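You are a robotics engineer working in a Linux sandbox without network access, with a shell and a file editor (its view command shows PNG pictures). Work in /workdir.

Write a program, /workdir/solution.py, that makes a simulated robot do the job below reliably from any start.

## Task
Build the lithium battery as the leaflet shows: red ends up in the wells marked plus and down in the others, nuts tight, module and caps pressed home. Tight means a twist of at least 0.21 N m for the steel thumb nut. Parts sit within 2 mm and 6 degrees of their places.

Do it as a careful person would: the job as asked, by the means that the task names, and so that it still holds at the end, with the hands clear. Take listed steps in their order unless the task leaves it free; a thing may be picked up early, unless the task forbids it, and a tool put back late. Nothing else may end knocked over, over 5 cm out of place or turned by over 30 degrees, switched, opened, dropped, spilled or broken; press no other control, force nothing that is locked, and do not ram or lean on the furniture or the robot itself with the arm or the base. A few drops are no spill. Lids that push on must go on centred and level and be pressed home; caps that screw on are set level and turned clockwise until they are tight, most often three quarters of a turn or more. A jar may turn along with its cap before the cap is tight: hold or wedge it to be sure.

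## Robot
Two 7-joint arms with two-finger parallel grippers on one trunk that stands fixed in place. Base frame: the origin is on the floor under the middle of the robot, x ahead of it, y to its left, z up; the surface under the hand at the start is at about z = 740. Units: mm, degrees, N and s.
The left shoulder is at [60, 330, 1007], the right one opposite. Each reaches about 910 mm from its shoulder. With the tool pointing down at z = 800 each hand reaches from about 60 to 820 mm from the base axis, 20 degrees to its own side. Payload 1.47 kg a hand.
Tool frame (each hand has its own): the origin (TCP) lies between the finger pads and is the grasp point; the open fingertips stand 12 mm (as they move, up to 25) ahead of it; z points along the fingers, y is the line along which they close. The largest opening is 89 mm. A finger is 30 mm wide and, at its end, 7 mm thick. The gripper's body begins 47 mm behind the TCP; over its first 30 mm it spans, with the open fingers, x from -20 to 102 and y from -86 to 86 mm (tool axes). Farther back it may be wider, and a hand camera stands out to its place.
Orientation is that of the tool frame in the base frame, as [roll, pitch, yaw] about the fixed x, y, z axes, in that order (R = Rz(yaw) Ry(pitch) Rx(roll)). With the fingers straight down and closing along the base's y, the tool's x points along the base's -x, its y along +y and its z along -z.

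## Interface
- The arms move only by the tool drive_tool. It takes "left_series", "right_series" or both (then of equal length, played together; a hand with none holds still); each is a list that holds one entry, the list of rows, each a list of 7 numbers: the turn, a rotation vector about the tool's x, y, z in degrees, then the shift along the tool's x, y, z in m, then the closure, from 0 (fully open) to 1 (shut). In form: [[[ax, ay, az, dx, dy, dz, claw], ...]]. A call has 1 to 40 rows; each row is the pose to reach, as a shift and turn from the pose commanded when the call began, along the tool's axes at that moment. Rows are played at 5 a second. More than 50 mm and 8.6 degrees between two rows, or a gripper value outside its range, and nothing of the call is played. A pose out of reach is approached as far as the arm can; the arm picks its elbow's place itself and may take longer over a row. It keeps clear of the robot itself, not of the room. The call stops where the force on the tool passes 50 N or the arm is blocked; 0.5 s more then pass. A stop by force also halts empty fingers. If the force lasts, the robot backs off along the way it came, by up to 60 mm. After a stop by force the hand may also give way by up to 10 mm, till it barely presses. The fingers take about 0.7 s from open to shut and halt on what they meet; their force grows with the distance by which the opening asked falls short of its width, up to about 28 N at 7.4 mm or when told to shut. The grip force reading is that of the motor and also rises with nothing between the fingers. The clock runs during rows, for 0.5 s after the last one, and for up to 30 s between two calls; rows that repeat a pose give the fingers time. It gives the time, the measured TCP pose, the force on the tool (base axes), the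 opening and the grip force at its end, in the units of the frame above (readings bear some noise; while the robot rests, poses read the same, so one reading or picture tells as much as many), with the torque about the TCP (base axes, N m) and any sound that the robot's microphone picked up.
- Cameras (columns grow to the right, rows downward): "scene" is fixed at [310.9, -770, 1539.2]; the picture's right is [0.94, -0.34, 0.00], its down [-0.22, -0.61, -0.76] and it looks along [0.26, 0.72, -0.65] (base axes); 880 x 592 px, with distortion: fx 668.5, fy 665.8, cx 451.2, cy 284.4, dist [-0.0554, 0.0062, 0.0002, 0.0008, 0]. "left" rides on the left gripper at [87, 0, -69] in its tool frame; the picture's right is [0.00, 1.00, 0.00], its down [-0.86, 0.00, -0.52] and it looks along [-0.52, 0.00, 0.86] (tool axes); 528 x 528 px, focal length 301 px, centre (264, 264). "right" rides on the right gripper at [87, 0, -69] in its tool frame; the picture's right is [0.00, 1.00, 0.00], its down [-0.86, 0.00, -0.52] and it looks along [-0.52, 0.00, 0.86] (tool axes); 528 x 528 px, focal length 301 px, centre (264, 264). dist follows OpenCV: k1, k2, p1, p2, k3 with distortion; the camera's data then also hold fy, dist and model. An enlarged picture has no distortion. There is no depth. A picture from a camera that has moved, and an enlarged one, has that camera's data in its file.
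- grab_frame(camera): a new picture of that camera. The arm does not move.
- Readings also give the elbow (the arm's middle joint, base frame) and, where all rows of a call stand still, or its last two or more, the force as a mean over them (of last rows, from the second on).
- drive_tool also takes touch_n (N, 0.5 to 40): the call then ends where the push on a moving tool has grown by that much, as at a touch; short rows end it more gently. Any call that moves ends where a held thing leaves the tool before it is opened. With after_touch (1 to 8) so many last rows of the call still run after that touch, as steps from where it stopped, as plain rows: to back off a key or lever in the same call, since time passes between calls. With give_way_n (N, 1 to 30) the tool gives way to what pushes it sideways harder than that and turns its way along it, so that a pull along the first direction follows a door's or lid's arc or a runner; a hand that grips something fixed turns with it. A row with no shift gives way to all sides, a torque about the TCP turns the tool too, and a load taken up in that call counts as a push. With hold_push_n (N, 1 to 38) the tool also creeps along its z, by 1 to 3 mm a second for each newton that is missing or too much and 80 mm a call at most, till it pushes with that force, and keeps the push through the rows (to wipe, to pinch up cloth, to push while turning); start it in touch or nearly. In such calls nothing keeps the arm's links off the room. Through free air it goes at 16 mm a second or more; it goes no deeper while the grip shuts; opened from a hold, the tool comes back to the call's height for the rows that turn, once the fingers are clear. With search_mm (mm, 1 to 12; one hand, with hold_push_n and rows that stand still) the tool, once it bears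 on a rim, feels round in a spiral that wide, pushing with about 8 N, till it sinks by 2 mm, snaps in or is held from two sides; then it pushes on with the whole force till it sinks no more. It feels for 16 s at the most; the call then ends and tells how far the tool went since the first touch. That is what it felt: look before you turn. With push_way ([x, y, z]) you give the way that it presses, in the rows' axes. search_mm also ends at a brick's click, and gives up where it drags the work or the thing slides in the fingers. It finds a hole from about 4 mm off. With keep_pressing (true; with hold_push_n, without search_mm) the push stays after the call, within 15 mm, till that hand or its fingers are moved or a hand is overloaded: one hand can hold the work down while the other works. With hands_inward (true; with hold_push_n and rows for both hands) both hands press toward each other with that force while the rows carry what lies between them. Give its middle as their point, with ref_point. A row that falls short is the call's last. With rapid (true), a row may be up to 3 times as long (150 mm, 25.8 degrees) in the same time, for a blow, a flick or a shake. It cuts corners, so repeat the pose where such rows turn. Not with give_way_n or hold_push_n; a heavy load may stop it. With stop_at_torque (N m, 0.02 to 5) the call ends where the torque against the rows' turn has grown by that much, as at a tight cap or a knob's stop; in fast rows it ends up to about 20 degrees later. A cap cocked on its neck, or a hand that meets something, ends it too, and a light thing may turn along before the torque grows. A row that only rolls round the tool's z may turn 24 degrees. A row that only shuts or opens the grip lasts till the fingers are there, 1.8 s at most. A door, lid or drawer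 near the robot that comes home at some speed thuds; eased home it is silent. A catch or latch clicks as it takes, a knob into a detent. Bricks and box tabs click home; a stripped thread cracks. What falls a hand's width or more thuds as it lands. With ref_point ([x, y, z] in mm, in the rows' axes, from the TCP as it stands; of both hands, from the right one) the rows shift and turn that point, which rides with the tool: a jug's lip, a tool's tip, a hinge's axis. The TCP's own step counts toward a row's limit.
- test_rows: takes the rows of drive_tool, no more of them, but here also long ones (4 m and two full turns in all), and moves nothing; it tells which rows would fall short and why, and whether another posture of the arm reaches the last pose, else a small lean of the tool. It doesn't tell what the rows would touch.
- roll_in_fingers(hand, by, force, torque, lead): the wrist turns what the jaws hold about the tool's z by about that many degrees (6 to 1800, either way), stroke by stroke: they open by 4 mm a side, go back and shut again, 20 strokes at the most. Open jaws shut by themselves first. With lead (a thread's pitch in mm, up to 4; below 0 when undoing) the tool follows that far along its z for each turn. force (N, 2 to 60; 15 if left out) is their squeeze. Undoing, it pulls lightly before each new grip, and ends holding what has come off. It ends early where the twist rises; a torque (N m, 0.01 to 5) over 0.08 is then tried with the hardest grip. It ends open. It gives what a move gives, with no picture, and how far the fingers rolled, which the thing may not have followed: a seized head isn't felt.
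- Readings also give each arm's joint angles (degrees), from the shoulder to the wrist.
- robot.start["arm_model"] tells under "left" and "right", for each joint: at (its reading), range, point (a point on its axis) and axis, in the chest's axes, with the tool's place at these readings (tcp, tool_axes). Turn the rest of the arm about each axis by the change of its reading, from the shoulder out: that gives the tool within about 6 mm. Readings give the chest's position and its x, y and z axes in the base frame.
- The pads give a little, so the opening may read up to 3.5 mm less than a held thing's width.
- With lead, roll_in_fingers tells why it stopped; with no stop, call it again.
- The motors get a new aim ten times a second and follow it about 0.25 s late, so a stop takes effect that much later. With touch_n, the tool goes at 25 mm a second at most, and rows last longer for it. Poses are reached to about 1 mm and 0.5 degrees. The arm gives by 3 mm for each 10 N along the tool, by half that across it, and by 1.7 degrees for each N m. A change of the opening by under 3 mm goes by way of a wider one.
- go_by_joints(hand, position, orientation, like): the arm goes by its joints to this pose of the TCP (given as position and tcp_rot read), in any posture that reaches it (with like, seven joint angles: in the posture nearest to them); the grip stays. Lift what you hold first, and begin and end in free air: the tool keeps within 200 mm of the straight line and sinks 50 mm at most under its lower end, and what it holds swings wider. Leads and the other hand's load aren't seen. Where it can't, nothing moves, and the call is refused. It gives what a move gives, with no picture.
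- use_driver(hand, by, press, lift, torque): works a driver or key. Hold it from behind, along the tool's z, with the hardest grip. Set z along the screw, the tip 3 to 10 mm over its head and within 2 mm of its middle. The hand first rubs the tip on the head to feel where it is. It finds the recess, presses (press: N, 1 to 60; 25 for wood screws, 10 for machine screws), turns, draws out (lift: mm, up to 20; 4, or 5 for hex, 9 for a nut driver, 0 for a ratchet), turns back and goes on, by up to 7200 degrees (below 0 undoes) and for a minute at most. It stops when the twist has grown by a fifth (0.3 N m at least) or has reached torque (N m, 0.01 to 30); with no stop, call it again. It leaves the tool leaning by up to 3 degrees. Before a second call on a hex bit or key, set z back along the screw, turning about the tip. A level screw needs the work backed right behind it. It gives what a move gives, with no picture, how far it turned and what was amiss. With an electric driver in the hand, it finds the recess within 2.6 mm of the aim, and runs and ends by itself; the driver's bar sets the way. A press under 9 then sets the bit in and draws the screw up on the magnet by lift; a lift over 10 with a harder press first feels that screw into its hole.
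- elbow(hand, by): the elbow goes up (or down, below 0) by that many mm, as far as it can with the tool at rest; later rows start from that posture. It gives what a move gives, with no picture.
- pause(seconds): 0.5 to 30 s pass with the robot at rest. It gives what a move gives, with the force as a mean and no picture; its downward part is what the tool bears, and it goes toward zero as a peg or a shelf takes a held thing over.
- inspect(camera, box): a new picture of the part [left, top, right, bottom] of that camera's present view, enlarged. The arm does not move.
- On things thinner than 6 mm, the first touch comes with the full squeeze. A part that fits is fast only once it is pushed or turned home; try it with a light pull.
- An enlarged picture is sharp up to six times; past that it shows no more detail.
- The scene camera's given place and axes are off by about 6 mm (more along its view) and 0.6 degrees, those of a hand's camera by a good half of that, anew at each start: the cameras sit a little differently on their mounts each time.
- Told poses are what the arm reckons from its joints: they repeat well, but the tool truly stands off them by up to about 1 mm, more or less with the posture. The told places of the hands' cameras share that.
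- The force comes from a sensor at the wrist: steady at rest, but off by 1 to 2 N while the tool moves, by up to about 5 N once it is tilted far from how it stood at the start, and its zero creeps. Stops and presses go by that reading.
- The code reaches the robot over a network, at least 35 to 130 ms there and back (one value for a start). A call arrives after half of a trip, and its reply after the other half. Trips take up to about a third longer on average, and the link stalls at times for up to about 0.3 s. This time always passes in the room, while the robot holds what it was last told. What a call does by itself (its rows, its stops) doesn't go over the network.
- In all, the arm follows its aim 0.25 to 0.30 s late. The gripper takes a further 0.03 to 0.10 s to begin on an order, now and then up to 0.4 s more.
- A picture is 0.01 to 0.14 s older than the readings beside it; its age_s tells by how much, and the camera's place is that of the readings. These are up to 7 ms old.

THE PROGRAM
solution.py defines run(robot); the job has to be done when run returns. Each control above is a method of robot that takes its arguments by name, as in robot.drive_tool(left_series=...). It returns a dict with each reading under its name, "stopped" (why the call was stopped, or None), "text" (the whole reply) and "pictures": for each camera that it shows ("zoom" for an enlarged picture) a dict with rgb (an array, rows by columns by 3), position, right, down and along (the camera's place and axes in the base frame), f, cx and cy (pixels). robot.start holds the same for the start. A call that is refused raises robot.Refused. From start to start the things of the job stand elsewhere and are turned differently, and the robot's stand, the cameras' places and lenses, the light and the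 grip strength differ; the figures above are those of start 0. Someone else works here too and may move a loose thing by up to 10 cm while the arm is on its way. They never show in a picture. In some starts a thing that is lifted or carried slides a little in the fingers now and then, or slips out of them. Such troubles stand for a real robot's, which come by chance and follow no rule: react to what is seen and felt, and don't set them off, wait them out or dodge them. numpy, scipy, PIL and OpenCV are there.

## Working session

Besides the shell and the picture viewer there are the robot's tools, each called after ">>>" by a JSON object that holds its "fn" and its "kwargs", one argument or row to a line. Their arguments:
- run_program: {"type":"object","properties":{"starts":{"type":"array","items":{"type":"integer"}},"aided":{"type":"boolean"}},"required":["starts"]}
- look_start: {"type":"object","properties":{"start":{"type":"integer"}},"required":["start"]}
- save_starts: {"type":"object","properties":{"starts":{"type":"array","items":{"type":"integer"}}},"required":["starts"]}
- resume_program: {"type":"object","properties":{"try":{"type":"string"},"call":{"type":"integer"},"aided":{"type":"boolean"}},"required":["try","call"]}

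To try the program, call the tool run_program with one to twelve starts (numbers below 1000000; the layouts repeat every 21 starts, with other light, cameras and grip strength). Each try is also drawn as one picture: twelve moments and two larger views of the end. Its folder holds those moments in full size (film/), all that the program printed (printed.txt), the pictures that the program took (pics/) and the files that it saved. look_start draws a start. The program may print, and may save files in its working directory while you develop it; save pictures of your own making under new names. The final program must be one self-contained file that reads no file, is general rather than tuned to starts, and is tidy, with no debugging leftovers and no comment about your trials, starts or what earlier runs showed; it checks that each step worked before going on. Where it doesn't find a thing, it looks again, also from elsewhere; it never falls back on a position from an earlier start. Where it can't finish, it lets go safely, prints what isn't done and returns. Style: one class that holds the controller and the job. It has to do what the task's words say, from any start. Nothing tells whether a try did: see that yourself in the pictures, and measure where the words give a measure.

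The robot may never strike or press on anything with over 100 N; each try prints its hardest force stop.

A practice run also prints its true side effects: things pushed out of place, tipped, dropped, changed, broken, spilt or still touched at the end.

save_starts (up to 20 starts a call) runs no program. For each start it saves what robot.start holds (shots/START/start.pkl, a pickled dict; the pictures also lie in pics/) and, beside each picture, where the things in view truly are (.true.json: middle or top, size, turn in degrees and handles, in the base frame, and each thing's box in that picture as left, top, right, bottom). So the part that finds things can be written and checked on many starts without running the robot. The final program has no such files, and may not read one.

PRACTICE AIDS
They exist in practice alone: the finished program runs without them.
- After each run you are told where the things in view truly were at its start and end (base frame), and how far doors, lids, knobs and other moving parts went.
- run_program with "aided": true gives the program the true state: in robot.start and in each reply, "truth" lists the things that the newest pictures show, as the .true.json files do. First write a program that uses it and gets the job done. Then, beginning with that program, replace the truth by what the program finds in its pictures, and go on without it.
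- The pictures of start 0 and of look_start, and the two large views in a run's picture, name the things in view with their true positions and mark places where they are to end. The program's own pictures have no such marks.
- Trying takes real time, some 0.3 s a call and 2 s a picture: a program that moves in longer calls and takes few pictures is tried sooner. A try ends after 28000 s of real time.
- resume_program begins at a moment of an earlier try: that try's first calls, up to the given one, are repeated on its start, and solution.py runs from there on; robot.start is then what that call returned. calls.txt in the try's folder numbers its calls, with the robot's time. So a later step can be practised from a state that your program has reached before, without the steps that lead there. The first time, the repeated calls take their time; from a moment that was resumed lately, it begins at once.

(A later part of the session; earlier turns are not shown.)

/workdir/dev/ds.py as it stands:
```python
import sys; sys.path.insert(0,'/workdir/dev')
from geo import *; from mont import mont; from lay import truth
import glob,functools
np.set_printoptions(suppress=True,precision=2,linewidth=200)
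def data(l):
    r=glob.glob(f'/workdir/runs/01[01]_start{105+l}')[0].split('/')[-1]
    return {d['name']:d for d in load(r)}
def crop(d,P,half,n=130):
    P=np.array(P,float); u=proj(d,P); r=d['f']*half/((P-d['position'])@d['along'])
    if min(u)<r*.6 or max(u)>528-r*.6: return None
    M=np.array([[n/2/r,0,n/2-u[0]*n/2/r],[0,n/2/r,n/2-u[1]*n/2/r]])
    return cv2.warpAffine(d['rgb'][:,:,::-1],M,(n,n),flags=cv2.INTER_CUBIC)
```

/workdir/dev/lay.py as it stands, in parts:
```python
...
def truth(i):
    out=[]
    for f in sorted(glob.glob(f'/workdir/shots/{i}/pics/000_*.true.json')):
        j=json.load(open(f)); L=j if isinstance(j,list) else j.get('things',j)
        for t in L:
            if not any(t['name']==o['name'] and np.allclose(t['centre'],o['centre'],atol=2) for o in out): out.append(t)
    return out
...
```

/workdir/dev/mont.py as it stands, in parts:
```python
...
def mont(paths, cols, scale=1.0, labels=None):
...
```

View /workdir/view/a.png

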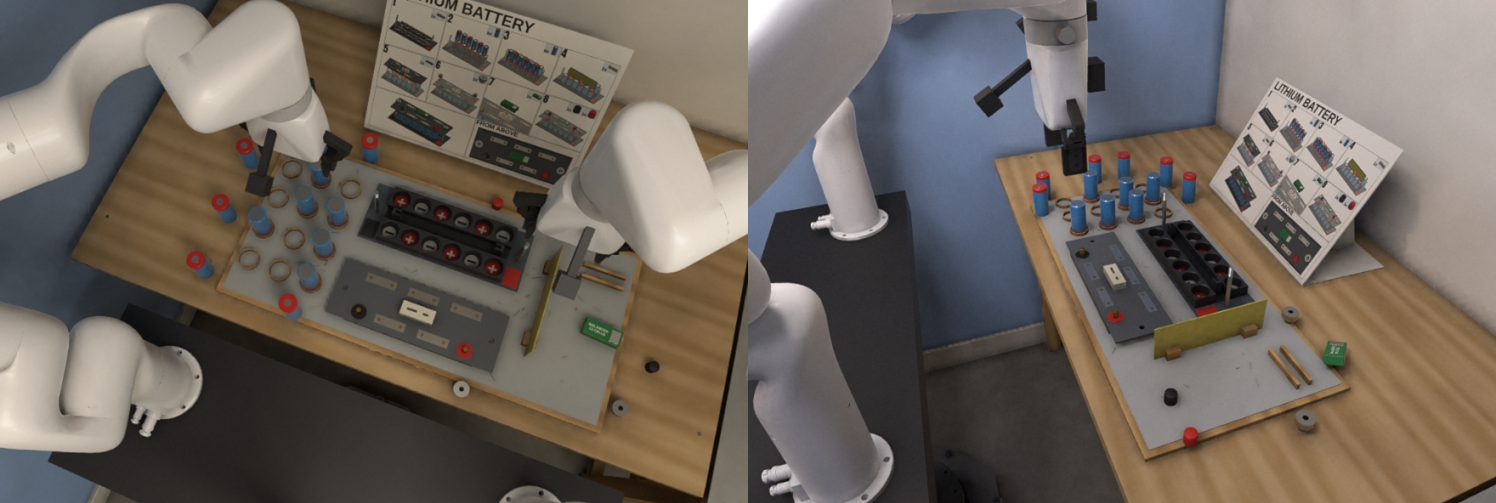

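View /workdir/view/b.png

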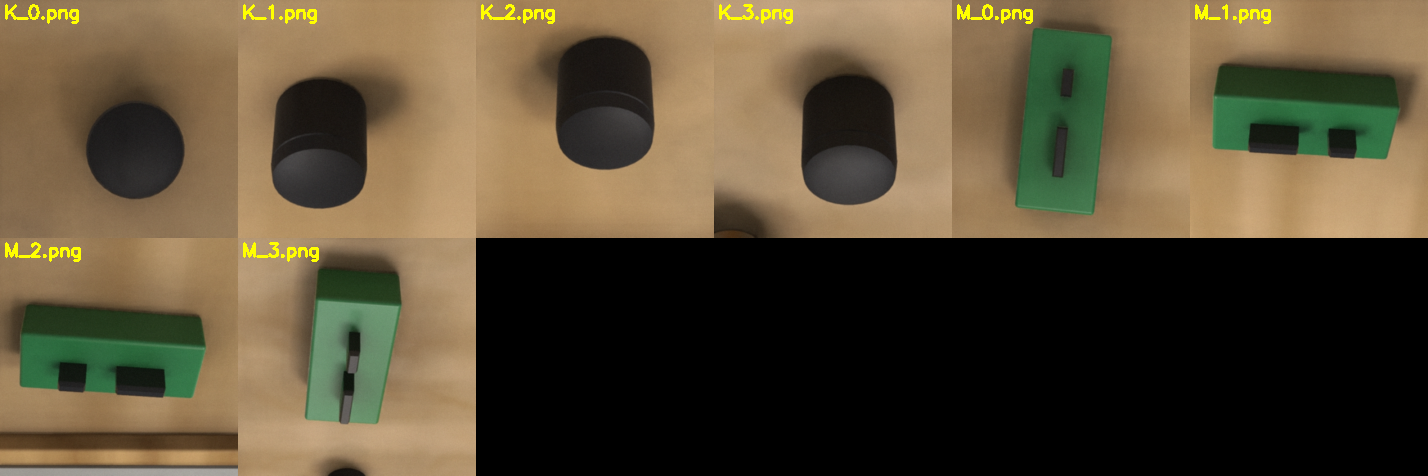

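```bash
mkdir -p /workdir/src; cd /workdir; python3 - <<'E'
import sys; sys.path.insert(0,'dev')
from ds import *
D=data(16)
for n in ('right_cal0','right_zone0_0','R_first'): print({k:v for k,v in D[n].items() if k not in('rgb','tcp')})
E
grep -h "right_cal0\|right_zone0_0" runs/011_start121/out.txt
cat > src/a_head.py <<'E'
"""Builds the lithium battery of the leaflet with a two-armed robot.

Every part is a small model of boxes and rods.  The hand cameras find the parts
by their outlines; a planner picks the hand, the grip and, where a part lies the
wrong way or too far off, a place to set it down and take it anew.  Each step is
checked by touch, sound or sight before the next one begins.

Lengths are in mm, angles in degrees, poses are 4 x 4 matrices.
"""
from types import SimpleNamespace as Record

import cv2
import numpy as np
from scipy.spatial.transform import Rotation

X, Y, Z = np.eye(3)
TABLE = 740.0
HANDS = ("left", "right")


def frame(turn=(0, 0, 0), shift=(0, 0, 0)):
    """Poses from rotation vectors and shifts."""
    turn, shift = np.broadcast_arrays(np.asarray(turn, float), np.asarray(shift, float))
    pose = np.zeros(turn.shape[:-1] + (4, 4))
    matrices = Rotation.from_rotvec(np.radians(turn.reshape(-1, 3))).as_matrix()
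    pose[..., :3, :3] = matrices.reshape(turn.shape + (3,))
    pose[..., :3, 3] = shift
    pose[..., 3, 3] = 1
    return pose


def turned(axis, angles):
    return frame(np.multiply.outer(angles, axis))


def shifted(shift):
    return frame(shift=shift)


def inverse(pose):
    result = np.array(pose)
    result[..., :3, :3] = np.swapaxes(pose[..., :3, :3], -1, -2)
    result[..., :3, 3] = -(result[..., :3, :3] @ pose[..., :3, 3:])[..., 0]
    return result


def spun(pose, vectors):
    return vectors @ np.swapaxes(pose[..., :3, :3], -1, -2)


def placed(pose, points):
    offset = pose[..., :3, 3]
    return spun(pose, points) + (offset if pose.ndim == 2 else offset[..., None, :])


def turn_of(pose):
    return np.degrees(Rotation.from_matrix(pose[..., :3, :3]).as_rotvec())


def length(vectors):
    return np.linalg.norm(vectors, axis=-1)


def angle_between(a, b):
    return np.degrees(np.arccos(np.clip((a * b).sum(-1), -1, 1)))


def lattice(*ranges):
    return np.stack(np.meshgrid(*ranges, indexing="ij"), -1).reshape(-1, len(ranges))


def about(pose, turn, point):
    """The pose after a turn (base axes) about a point."""
    return frame(turn, point) @ shifted(-np.asarray(point)) @ pose


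def tool_at(position, heading=0.0, tilt=0.0):
    """Fingers down with the camera toward the heading; a tilt swings the fingertips that way."""
    return frame(heading * Z, position) @ turned(Y, -tilt) @ turned(X, 180)


# ---------------------------------------------------------------- shapes
# A colour is the direction, in log RGB, in which a face differs from what lies beside it.
RED, BLUE, GREEN = np.array([[1.4, -1.4, 0], [-1.6, 0, 1.6], [-2, 2, 0]])
YELLOW, LIGHT = np.array([[-1.5, 3, -1.5], [0.8, 0.8, 0.8]])
DARK, UNWOODEN, ANY = -LIGHT, 1.6 * BLUE, np.zeros(3)


def edge(points, normal, hidden, outward, colour, radius=0.0):
    """Edge samples of a face.  They show while its normal faces the camera and `hidden` does not."""
    tangent = np.cross(normal, outward) if np.any(normal) else outward
    columns = np.broadcast_arrays(points, tangent, normal, hidden, colour)
    return np.hstack([*columns, np.full((len(points), 1), radius)])


def spread(extent):
    count = int(np.clip(np.sqrt(extent) * 1.3, 2, 24))
    return ((np.arange(count) + 0.5) / count - 0.5) * extent


def block(x, y, z0, z1, size_x, size_y, sides=None, top=None, rounding=0.0):
    """A box, or a flat mark where z0 == z1; `sides` colours its outline, `top` its upper face."""
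    centre, half = np.array([x, y, (z0 + z1) / 2]), np.array([size_x, size_y, z1 - z0]) / 2
    core, samples = half - rounding, []
    for i, j, s, t in lattice(range(3), range(3), (1, -1), (1, -1)):
        marked = top is not None and (i, s) == (2, 1)
        if i != j and (marked or sides is not None):
            normal, outward, k = s * np.eye(3)[i], t * np.eye(3)[j], 3 - i - j
            points = centre + core * (normal + outward) + np.outer(spread(2 * core[k]), np.eye(3)[k])
            samples.append(edge(points, normal, outward * (not marked), outward, top if marked else sides, rounding))
    return [[*centre, *half, 0]] * (z1 > z0), samples


def rod(x, y, z0, z1, diameter, sides=None, top=None, bottom=None, rounding=(0.0, 0.0)):
    """An upright cylinder, or a round mark where z0 == z1; `rounding` is for its lower and upper rim."""
    centre, radius = np.array([x, y, (z0 + z1) / 2]), diameter / 2
    angles = np.linspace(0, 2 * np.pi, int(np.clip(diameter, 10, 24)), endpoint=False)
    radial, samples = np.c_[np.cos(angles), np.sin(angles), 0 * angles], []
    for normal, face, fillet in ((-Z, bottom, rounding[0]), (Z, top, rounding[1])):
        points = centre + radial * (radius - fillet) + normal * ((z1 - z0) / 2 - fillet)
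        if face is not None:
            samples.append(edge(points, normal, 0 * Z, radial, face, fillet))
        elif sides is not None:
            samples.append(edge(points, normal, radial, radial, sides, fillet))
        if sides is not None:
            samples.append(edge(points, radial, normal, normal, sides, fillet))
            axis = centre + np.outer(spread(z1 - z0 - 2 * max(rounding)), Z)
            samples.append(edge(axis, 0 * Z, 0 * Z, normal, sides, radius))
    return [[*centre, radius, radius, (z1 - z0) / 2, 1]] * (z1 > z0), samples


def skin(solids, spacing):
    """Points on the surfaces of solids."""
    clouds = []
    for *centre, a, b, c, is_rod in solids:
        half = np.array([a, b, c])
        points = lattice(*[np.linspace(-1, 1, int(np.ceil(2 * h / spacing)) + 1) for h in half])
        points = points[abs(points).max(1) == 1]
        if is_rod:
            points[:, :2] *= (abs(points[:, :2]).max(1) / (length(points[:, :2]) + 1e-9))[:, None]
        clouds.append(centre + points * half)
    return np.vstack(clouds)


def shape(pieces, rests=None, step=5.0, cue=None, rotary=False):
    """A model.  It is looked for in its `rests` (turns), every `step` mm where its middle shows the `cue`."""
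    solids = np.array([solid for piece in pieces for solid in piece[0]], float)
    samples = np.vstack([rows for piece in pieces for rows in piece[1]])
    hull = skin(solids, max(4, solids[:, 3:6].max() / 12))
    return Record(solids=solids, samples=samples, hull=hull, size=length(hull).max(),
                  rests=rests, step=step, cue=cue, rotary=rotary)


def rolled(rolls, count, widest=180):
    """Turns by each roll about y and then by `count` yaws."""
    yaws = np.linspace(-widest, widest, count, endpoint=False)
    return (turned(Z, yaws)[:, None] @ turned(Y, np.array(rolls, float))).reshape(-1, 4, 4)


ENDWISE = turned(Y, np.array([0.0, 180.0]))
# Wells in the leaflet's order, back row first: x, y and whether the red end is up.
WELLS = [(33 - 66 * row, 100 - 40 * i, (i + row) % 2 == 0) for row in range(2) for i in range(6)]
WELL_FLOOR, LID_SEAT, STUD_Y, STUD_TOP = 9.0, 71.0, 137.0, 95.0
CONNECTOR_TOP, TERMINALS = 27.5, {"black cap": (-33, 98), "red cap": (-33, -98)}


def well_signs(x, y, plus):
    z = WELL_FLOOR + 0.6
    if plus:
        return [rod(x, y, z, z, 26, top=RED), block(x, y, z, z, 4, 16, top=LIGHT), block(x, y, z, z, 16, 4, top=LIGHT)]
    return [rod(x, y, z, z, 26, top=LIGHT), block(x, y, z, z, 4, 16, top=DARK)]


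def cap(colour):
    return shape([rod(0, 0, -10, 10, 20, colour, rounding=(1, 1)), rod(0, 0, -10, -10, 11, bottom=DARK)],
                 np.r_[ENDWISE, rolled([90], 12)], 4, colour, rotary=True)


SHAPES = {
    "tray": shape([block(0, 0, 0, 11, 340, 720), block(0, 0, 11, 11, 324, 704, top=UNWOODEN)]
                  + [rod(x, y, 11, 21, 44, top=-UNWOODEN) for x, y in lattice((-95, -29, 37, 103), (201, 263, 325))]
                  + [block(x, -299, 11, 25, 7, 82, -UNWOODEN) for x in (89, 112)]
                  + [block(x, -200, 11, 27, 24, 24, -UNWOODEN) for x in (-62, 82)],
                  rolled([0], 12, 24), 12),
    "leaflet": shape([block(0, 0, 0, 320, 4, 410, UNWOODEN)], rolled([30], 10, 25), 16),
    "holder": shape([block(0, 0, 0, 6, 116, 310, DARK), block(-36, -136, 6, 6, 36, 30, top=RED),
                     block(0, 0, 6, WELL_FLOOR, 106, 240)]
                    + [block(x, 0, 6, 27.5, 3.5, 240) for x in (-51.25, -14.75, 14.75, 51.25)]
                    + [block(x, y, 6, 27.5, 40, 7) for x, y in lattice((33, -33), np.linspace(-120, 120, 7))]
                    + [block(0, y, 6, 40, 12, 16) for y in (98, -98)]
                    + [rod(0, y, 6, STUD_TOP, 8) for y in (STUD_Y, -STUD_Y)]
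                    + [sign for well in WELLS for sign in well_signs(*well)],
                    rolled([0], 20, 50), 7),
    "lid": shape([block(0, 0, 8, 13, 106, 310, DARK), block(0, 0, 13, CONNECTOR_TOP, 24, 60, top=LIGHT),
                  block(0, 11, CONNECTOR_TOP, CONNECTOR_TOP, 4.2, 18.2, top=DARK),
                  block(0, -14, CONNECTOR_TOP, CONNECTOR_TOP, 4.2, 10.2, top=DARK),
                  rod(-33, -98, 13, 14.5, 28, top=RED), rod(-33, 98, 13, 14.5, 28, top=ANY)]
                 + [block(x, 0, 0, 8, 2, 310) for x in (52, -52)]
                 + [block(x, y, 14, 14, 16, 56, top=LIGHT) for x, y in ((33, 80), (33, 0), (33, -80), (-33, 40), (-33, -40))]
                 + [rod(0, y, 13, 13, 9.6, top=DARK) for y in (STUD_Y, -STUD_Y)]
                 + [rod(x, y, 14.5, 30, 9, ANY, rounding=(0, 1.2)) for x, y in TERMINALS.values()],
                 rolled([0], 60), 8, LIGHT),
    "divider": shape([block(0, 0, -33, 33, 2, 200, YELLOW)], rolled([0], 36, 90), 5, YELLOW),
    "cell": shape([rod(0, 0, -35, 23, 32, BLUE, rounding=(1.5, 0)), rod(0, 0, 23, 35, 32, RED, rounding=(0, 1.5)),
                   rod(0, 0, 35, 35, 12, top=-RED)],
                  np.r_[ENDWISE, rolled([90], 20)], 6, BLUE, rotary=True),
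    "module": shape([block(0, 0, -8, 8, 30, 68, GREEN, rounding=1.5), block(0, -21, 8, 8, 24, 18, top=-GREEN),
                     block(0, 11, -18, -8, 3.8, 18, DARK), block(0, -14, -18, -8, 3.8, 10, DARK)],
                    rolled([0, 36, -36, 90, -90, 180], 24), 5, GREEN),
    "red cap": cap(RED),
    "black cap": cap(DARK),
    "nut": shape([rod(0, 0, -1, 11, 27.2, ANY, top=ANY), rod(0, 0, -11, -1, 16, ANY, bottom=ANY),
                  rod(0, 0, 11, 11, 8.6, top=DARK), rod(0, 0, -11, -11, 8.6, bottom=DARK)],
                 np.r_[ENDWISE, rolled([90, 68], 12)], 3, ANY, rotary=True),
    "stud": shape([rod(0, 0, -10, 0, 8, LIGHT, rounding=(0, 1.4))], rotary=True),
}
COUNTS = {"tray": 1, "leaflet": 1, "holder": 1, "lid": 1, "divider": 1, "cell": 12,
          "module": 1, "red cap": 1, "black cap": 1, "nut": 2}


def fingertip(gap):
    """How far the fingertips stand ahead of the TCP."""
    return np.sqrt(55 ** 2 - (gap / 2 - 9) ** 2) - 30.04


def finger_solids(gap):
    tip, inner = fingertip(gap), gap / 2
    return np.array([block(0, side * (inner + y), tip - z0, tip - z1, width, thick)[0][0] for side in (1, -1)
                     for y, z0, z1, width, thick in ((3.5, 38, 0, 30, 7), (10, 38, 10, 16, 6))])


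def hand_solids(gap):
    """The gripper without its fingers: links, body, camera and wrist."""
    tip, inner = fingertip(gap), gap / 2
    links = [block(0, side * (inner + y), tip - z0, tip - z1, 24, thick) for side in (1, -1)
             for y, z0, z1, thick in ((14, 50, 26, 22), (18, 62, 38, 36), (22, 80, 50, 52))]
    body = [block(7, 0, -80, -47, 56, 104), block(-1, 0, -155, -80, 74, 104), block(-43, 0, -115, -80, 26, 34),
            block(96, 0, -98, -64, 36, 26), block(60, 0, -128, -88, 50, 16), rod(0, 0, -290, -155, 90)]
    return np.array([piece[0][0] for piece in links + body])


def entry(solids, origin, direction, shrink=0.0):
    """For each solid and ray, after how many direction lengths the ray enters it (inf if it misses)."""
    solids = solids[:, None]
    origin, half = origin - solids[..., :3], np.maximum(solids[..., 3:6] - shrink, 0.1)
    direction = np.where(abs(direction) < 1e-9, 1e-9, direction)
    near, far = (-half * np.sign(direction) - origin) / direction, (half * np.sign(direction) - origin) / direction
    near, far = near.max(-1), far.min(-1)
    a = (direction[..., :2] ** 2).sum(-1)
    middle = -(origin[..., :2] * direction[..., :2]).sum(-1) / a
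    spare = half[..., 0] ** 2 - ((origin[..., :2] + middle[..., None] * direction[..., :2]) ** 2).sum(-1)
    chord = np.where(solids[..., 6] > 0, np.sign(spare) * np.sqrt(abs(spare) / a), np.inf)
    near, far = np.maximum(near, middle - chord), np.minimum(far, middle + chord)
    return np.where((near < far) & (far > 0), near, np.inf)


class Trouble(Exception):
    """A step did not go as planned."""


class BatteryBuilder:
    """The controller of both arms and the job that it does."""

E
cat > src/c_sight.py <<'E'
    # ------------------------------------------------------------ sight

    def make_view(self, picture, hand, tool, gap):
        """A picture with its camera's pose; the hand's own pixels are blanked."""
        told = np.eye(4)
        told[:3] = np.column_stack([picture[key] for key in ("right", "down", "along", "position")])
        view = Record(hand=hand, told=told, f=picture["f"], centre=np.array([picture["cx"], picture["cy"]]) - 0.5)
        blank = np.zeros(picture["rgb"].shape[:2], np.uint8)
        for solid in np.r_[finger_solids(gap), hand_solids(gap)[:7]]:
            corners = placed(inverse(self.camera(view)) @ tool, skin([solid + [0, 0, 0, 1, 1, 1, 0]], 8))
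            pixels = self.pixels(view, corners[corners[:, 2] > 10])
            cv2.fillConvexPoly(blank, cv2.convexHull(np.clip(pixels, -3e4, 3e4).astype(np.int32)), 1)
        view.image = cv2.GaussianBlur(picture["rgb"].astype(np.float32), (0, 0), 0.8) + 10
        view.image[blank > 0] = np.nan
        return view

    def camera(self, view):
        return view.told @ self.mount[view.hand]

    @staticmethod
    def pixels(view, points):
        return points[..., :2] * (view.f / np.maximum(points[..., 2:], 1e-3)) + view.centre

    def colours(self, view, points, image=None):
        """The picture's values at points in the camera's axes; nan where it shows nothing."""
        pixels = self.pixels(view, points.reshape(-1, 3)).astype(np.float32)
        padded = np.resize(np.clip(pixels, -9, 9999), (len(pixels) // 1024 + 1, 1024, 2))
        values = cv2.remap(view.image if image is None else image, padded, None, cv2.INTER_LINEAR,
                           borderValue=(np.nan,) * 3)
        return values.reshape(padded.size // 2, -1)[:len(pixels)].reshape(points.shape[:-1] + (-1,))

    def hidden(self, view, points, things):
        """Which points lie behind the things."""
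        eye, covered = self.camera(view)[:3, 3], np.zeros(len(points), bool)
        for thing in things:
            back = inverse(thing.pose)
            covered |= (entry(thing.shape.solids, placed(back, eye), spun(back, points - eye), 0.5) < 1).any(0)
        return covered

    @staticmethod
    def outline(samples, eyes):
        """For eyes in a shape's axes: which samples show, where, and their outward directions."""
        point, tangent, normal, behind = (samples[:, i:i + 3] for i in (0, 3, 6, 9))
        sight = eyes[..., None, :] - point
        shows = ((sight * normal).sum(-1) >= 0) & ((sight * behind).sum(-1) <= 0)
        outward = np.cross(tangent, sight)
        outward /= length(outward)[..., None] + 1e-9
        return shows, point + outward * samples[:, 15:], outward

    @staticmethod
    def contrast(step, colour):
        """How well steps in relative brightness per channel go with the colours of their edges."""
        return np.where(colour.any(-1), (step * colour).sum(-1), 1.5 * length(step))

    def evidence(self, model, poses, views, reach):
        """How well the outline stands out at each pose, comparing points `reach` inside and outside it."""
        samples = model.samples[np.linspace(0, len(model.samples) - 1, min(len(model.samples), 150)).astype(int)]
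        total = np.zeros(len(poses))
        for view in views:
            local = inverse(self.camera(view)) @ poses
            aside = abs(self.pixels(view, local[:, :3, 3]) - len(view.image) / 2).max(1)
            inside = np.flatnonzero(aside < len(view.image) / 2 + view.f * model.size / abs(local[:, 2, 3]))
            for batch in np.array_split(inside, len(inside) // 1000 + 1):
                shows, points, outward = self.outline(samples, inverse(local[batch])[:, :3, 3])
                rows, columns = np.nonzero(shows)
                if len(rows):
                    points, outward = placed(local[batch], points)[shows], spun(local[batch], outward)[shows]
                    step = np.log(self.colours(view, points - reach * outward) / self.colours(view, points + reach * outward))
                    gain = np.nan_to_num(np.clip(self.contrast(step, samples[columns, 12:15]), 0, 1) - 0.25)
                    total[batch] += np.bincount(rows, gain, len(batch))
        return total

    def match_edges(self, thing, view, reach, visible):
        """Looks across the outline for the picture's edges: points, directions, offsets, strengths, pixel sizes."""
        camera = self.camera(view)
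        shows, points, outward = self.outline(thing.shape.samples, placed(inverse(thing.pose), camera[:3, 3]))
        shows &= visible
        points, outward = placed(thing.pose, points[shows]), spun(thing.pose, outward[shows])
        local, across = placed(inverse(camera), points), spun(inverse(camera), outward)
        pixel = abs(local[:, 2]) / view.f
        stride = np.maximum(reach / 10, 0.4 * pixel)[:, None]
        steps = np.arange(-13, 14)
        profile = self.colours(view, local[:, None] + (stride * steps)[..., None] * across[:, None])
        seen = np.isfinite(profile[:, 9:18]).all((1, 2))
        profile, stride = profile[seen], stride[seen]
        change = (profile[:, :-4] - profile[:, 4:]) / np.nanmean(profile, 1, keepdims=True)
        strength = np.nan_to_num(self.contrast(change, thing.shape.samples[shows][seen][:, None, 12:15]))
        before, at, after = strength[:, :-2], strength[:, 1:-1], strength[:, 2:]
        peaks = np.where((at >= before) & (at >= after), np.clip(at, 0, 0.8) / (1 + (steps[3:-3] / 8) ** 2), 0)
        pick = np.arange(len(peaks)), peaks.argmax(1)
        between = (before - after)[pick] / np.minimum(2 * (before - 2 * at + after)[pick], -1e-6)
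        offset = (steps[3:-3][pick[1]] + np.clip(between, -0.5, 0.5)) * stride[:, 0]
        return points[seen], outward[seen], offset, np.clip((peaks[pick] - 0.05) / 0.15, 0, 1), pixel[seen]

    def unhidden(self, thing, view, others):
        eye = placed(inverse(thing.pose), self.camera(view)[:3, 3])
        shows, points, _ = self.outline(thing.shape.samples, eye)
        points = placed(thing.pose, points)
        shows &= np.isfinite(self.colours(view, placed(inverse(self.camera(view)), points))[:, 0])
        if shows.any():
            near = [t for t in others if t is not thing
                    and length(t.pose[:2, 3] - thing.pose[:2, 3]) < t.shape.size + thing.shape.size + 100]
            shows[shows] = ~self.hidden(view, points[shows], near + [thing])
        return shows

    def fit(self, things, views, reach, doubt=(20, 20, 20, 20, 20, 20), axes=np.eye(4), hand=None):
        """Draws the things' outlines onto the pictures' edges, and with `hand` corrects that camera's mount too.

        `doubt` says how far each pose may be off: shifts and turns about the given axes.
        Each thing gets its `quality` (the share of its outline found), `seen` and `merit`.
        """
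        starts, size = [thing.pose for thing in things], 6 * len(things) + 6
        stiffness = np.kron(np.eye(2), axes[:3, :3]) @ np.diag(np.array(doubt, float) ** -2) @ np.kron(np.eye(2), axes[:3, :3].T)
        reaches = [reach, reach] + list(np.geomspace(reach, 0.8, int(1.5 * np.log2(reach)) + 2)[1:])
        for turn, reach in enumerate(reaches + [0.8]):
            if turn in (0, len(reaches) - 1):
                visible = [[self.unhidden(thing, view, self.things) for view in views] for thing in things]
            rows, found = [np.zeros((0, size + 3))], [[np.zeros(0)] for _ in things]
            for i, thing in enumerate(things):
                for view, mask in zip(views, visible[i]):
                    if not mask.any():
                        continue
                    points, outward, offset, strength, pixel = self.match_edges(thing, view, reach, mask)
                    row = np.zeros((len(points), size + 3))
                    row[:, 6 * i:6 * i + 6] = np.c_[outward, np.radians(np.cross(points - thing.pose[:3, 3], outward))]
                    if view.hand == hand:
                        back = inverse(self.camera(view))
                        across = spun(back, outward)
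                        row[:, -9:-3] = -np.c_[across, np.radians(np.cross(placed(back, points), across))]
                    row[:, -3:] = np.c_[offset, strength, np.hypot(0.6 * pixel, 0.15)]
                    rows.append(row)
                    found[i].append(strength * (abs(offset) < 0.45 + 1.2 * pixel))
            if turn == len(reaches):
                break
            rows = np.vstack(rows)
            slope, (offset, strength, noise) = rows[:, :-3], rows[:, -3:].T
            prior, pull = np.eye(size) * 1e-2, np.zeros(size)
            for i, (thing, start) in enumerate(zip(things, starts)):
                part = slice(6 * i, 6 * i + 6)
                prior[part, part] = 10 * stiffness
                pull[part] = 10 * stiffness @ np.r_[start[:3, 3] - thing.pose[:3, 3], turn_of(start @ inverse(thing.pose))]
            step, noise = np.zeros(size), np.maximum(noise, reach / 5)
            for _ in range(5):
                weight = strength / (noise ** 2 + (offset - slope @ step) ** 2)
                step = np.linalg.solve(slope.T * weight @ slope + prior, slope.T @ (weight * offset) + pull)
            for thing, move in zip(things, step.reshape(-1, 6)):
                thing.pose = shifted(move[:3]) @ about(thing.pose, move[3:], thing.pose[:3, 3])
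            if hand:
                self.mount[hand] = self.mount[hand] @ frame(step[-3:], step[-6:-3])
        for thing, hits in zip(things, map(np.concatenate, found)):
            thing.seen, thing.quality, thing.merit = len(hits), hits.sum() / max(len(hits), 1), (hits - 0.4).sum()

E
cat > dev/off.py <<'E'
"""offline harness"""
import sys; sys.path.insert(0,'/workdir/dev')
from ds import *
import time
src=''.join(open(f).read() for f in sorted(glob.glob('/workdir/src/*.py')))
open('/workdir/dev/built.py','w').write(src)
from built import *
def toolof(d):
    p,r=d['tcp'][d['hand']]; F=np.eye(4); F[:3,:3]=Rotation.from_euler('xyz',r,degrees=True).as_matrix(); F[:3,3]=p; return F
def bare():
    b=BatteryBuilder.__new__(BatteryBuilder); b.mount={h:np.eye(4) for h in HANDS}; b.things=[]; return b
def mk(b,d,gap=88.8):
    v=b.make_view(d,d['hand'],toolof(d),gap); v.name=d['name']; return v
def thing(kind,pose): return Record(kind=kind,shape=SHAPES[kind],pose=pose)
def show(b,v,things,gamma=.7):
    im=(255*(np.clip(np.nan_to_num(v.image-10,nan=90),0,255)/255)**gamma).astype('B')[:,:,::-1].copy()
    for t in things:
        m=b.unhidden(t,v,b.things)
        if not m.any(): continue
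        P,O,off,st,px=b.match_edges(t,v,.8,m)
        uv=b.pixels(v,placed(inverse(b.camera(v)),P)); ok=st*(abs(off)<.45+1.2*px)>.5
        for u,o in zip(uv,ok): cv2.circle(im,tuple((u*16).astype(int).tolist()),20,(0,255,0) if o else (255,0,255),-1,cv2.LINE_AA,4)
    return im
def desc(t): return f"{t.kind} {t.pose[:3,3]} {turn_of(t.pose)} q{t.quality:.2f} n{t.seen}"
def rigid(F): return np.r_[F[:3,3],turn_of(F)]
E
cat > dev/t1.py <<'E'
from off import *
for l in (16,1,7,20,3,9):
    D=data(l); tr=truth(l); T=np.array([t for t in tr if 'divider' in t['name']][0]['centre']); T[2]=751
    b=bare()
    for h in HANDS:
        V=[mk(b,D[f'{h}_cal{k}']) for k in range(4)]+[mk(b,D[f'{h}_holder'])]
        H=thing('holder',shifted(T+[65,200,0])); L=thing('lid',shifted(T+[-95,200,0])); b.things=[H,L]
        t0=time.time(); b.fit([H,L],V,8,doubt=(9,9,.1,.1,.1,5),hand=h)
        print(l,h,'mount',rigid(b.mount[h]),'H',rigid(H.pose)-np.r_[T+[65,200,0],0,0,0],'L',rigid(L.pose)-np.r_[T+[-95,200,0],0,0,0],'q %.2f %.2f'%(H.quality,L.quality),'%.1fs'%(time.time()-t0))
        if l==16 and h=='right': cv2.imwrite('/workdir/view/a.png',mont([show(b,V[k],b.things) for k in (0,2,4)],3))
E
python3 dev/t1.py
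```

```text
{'position': array([ 266.8,   -2.2, 1088.1]), 'right': array([0.53, 0.85, 0.  ]), 'down': array([ 0.72, -0.46,  0.52]), 'along': array([ 0.44, -0.28, -0.85]), 'f': 469.6, 'cx': 264.0, 'cy': 412.4, 'age_s': 0.024, 'name': 'right_cal0', 'hand': 'right'}
{'position': array([ 489.7, -184.3, 1260.5]), 'right': array([-0., -1., -0.]), 'down': array([-0.95,  0.  ,  0.32]), 'along': array([-0.32,  0.  , -0.95]), 'f': 891.7, 'cx': 361.9, 'cy': 697.1, 'age_s': 0.042, 'name': 'right_zone0_0', 'hand': 'right'}
{'position': array([ 560.4, -199.8, 1270. ]), 'right': array([-0., -1., -0.]), 'down': array([-0.93,  0.  ,  0.36]), 'along': array([-0.36,  0.  , -0.93]), 'f': 300.6, 'cx': 264.0, 'cy': 264.0, 'age_s': 0.018, 'name': 'R_first', 'hand': 'right'}
right_cal0 [95, 0, 433, 328] 1.56 times; it has an f, cx and cy of its own (528, 528, 3)
right_zone0_0 [142, 29, 320, 207] 2.97 times; it has an f, cx and cy of its own (528, 528, 3)Traceback (most recent call last):
  File "/workdir/dev/t1.py", line 6, in <module>
    V=[mk(b,D[f'{h}_cal{k}']) for k in range(4)]+[mk(b,D[f'{h}_holder'])]
       ~~^^^^^^^^^^^^^^^^^^^^
  File "/workdir/dev/off.py", line 13, in mk
    v=b.make_view(d,d['hand'],toolof(d),gap); v.name=d['name']; return v
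  File "/workdir/dev/built.py", line 272, in make_view
    for solid in np.r_[finger_solids(gap), hand_solids(gap)[:7]]:
                       ~~~~~~~~~~~~~^^^^^
  File "/workdir/dev/built.py", line 228, in finger_solids
    return np.array([block(0, side * (inner + y), tip - z0, tip - z1, width, thick)[0][0] for side in (1, -1)
                     ~~~~~^^^^^^^^^^^^^^^^^^^^^^^^^^^^^^^^^^^^^^^^^^^^^^^^^^^^^^^^^
  File "/workdir/dev/built.py", line 111, in block
    return [[*centre, *half, 0]] * (z1 > z0), samples
           ~~~~~~~~~~~~~~~~~~~~~~^~~~~~~~~~~
TypeError: can't multiply sequence by non-int of type 'numpy.bool'
```

```bash
cd /workdir && ls . src dev
```

```text
.:
dev
pics
runs
shots
solution.py
src
start0
view

dev:
base.py
built.py
ds.py
geo.py
kin.py
lay.py
meas.py
meas2.py
meas3.py
model.py
mont.py
off.py
p1.py
p2.py
p3.py
p4.py
p5.py
p6.py
p7.py
t1.py
x1.py
x2.py
x3.py
x4.py
x5.py
xp.py

src:
a_head.py
c_sight.py
```

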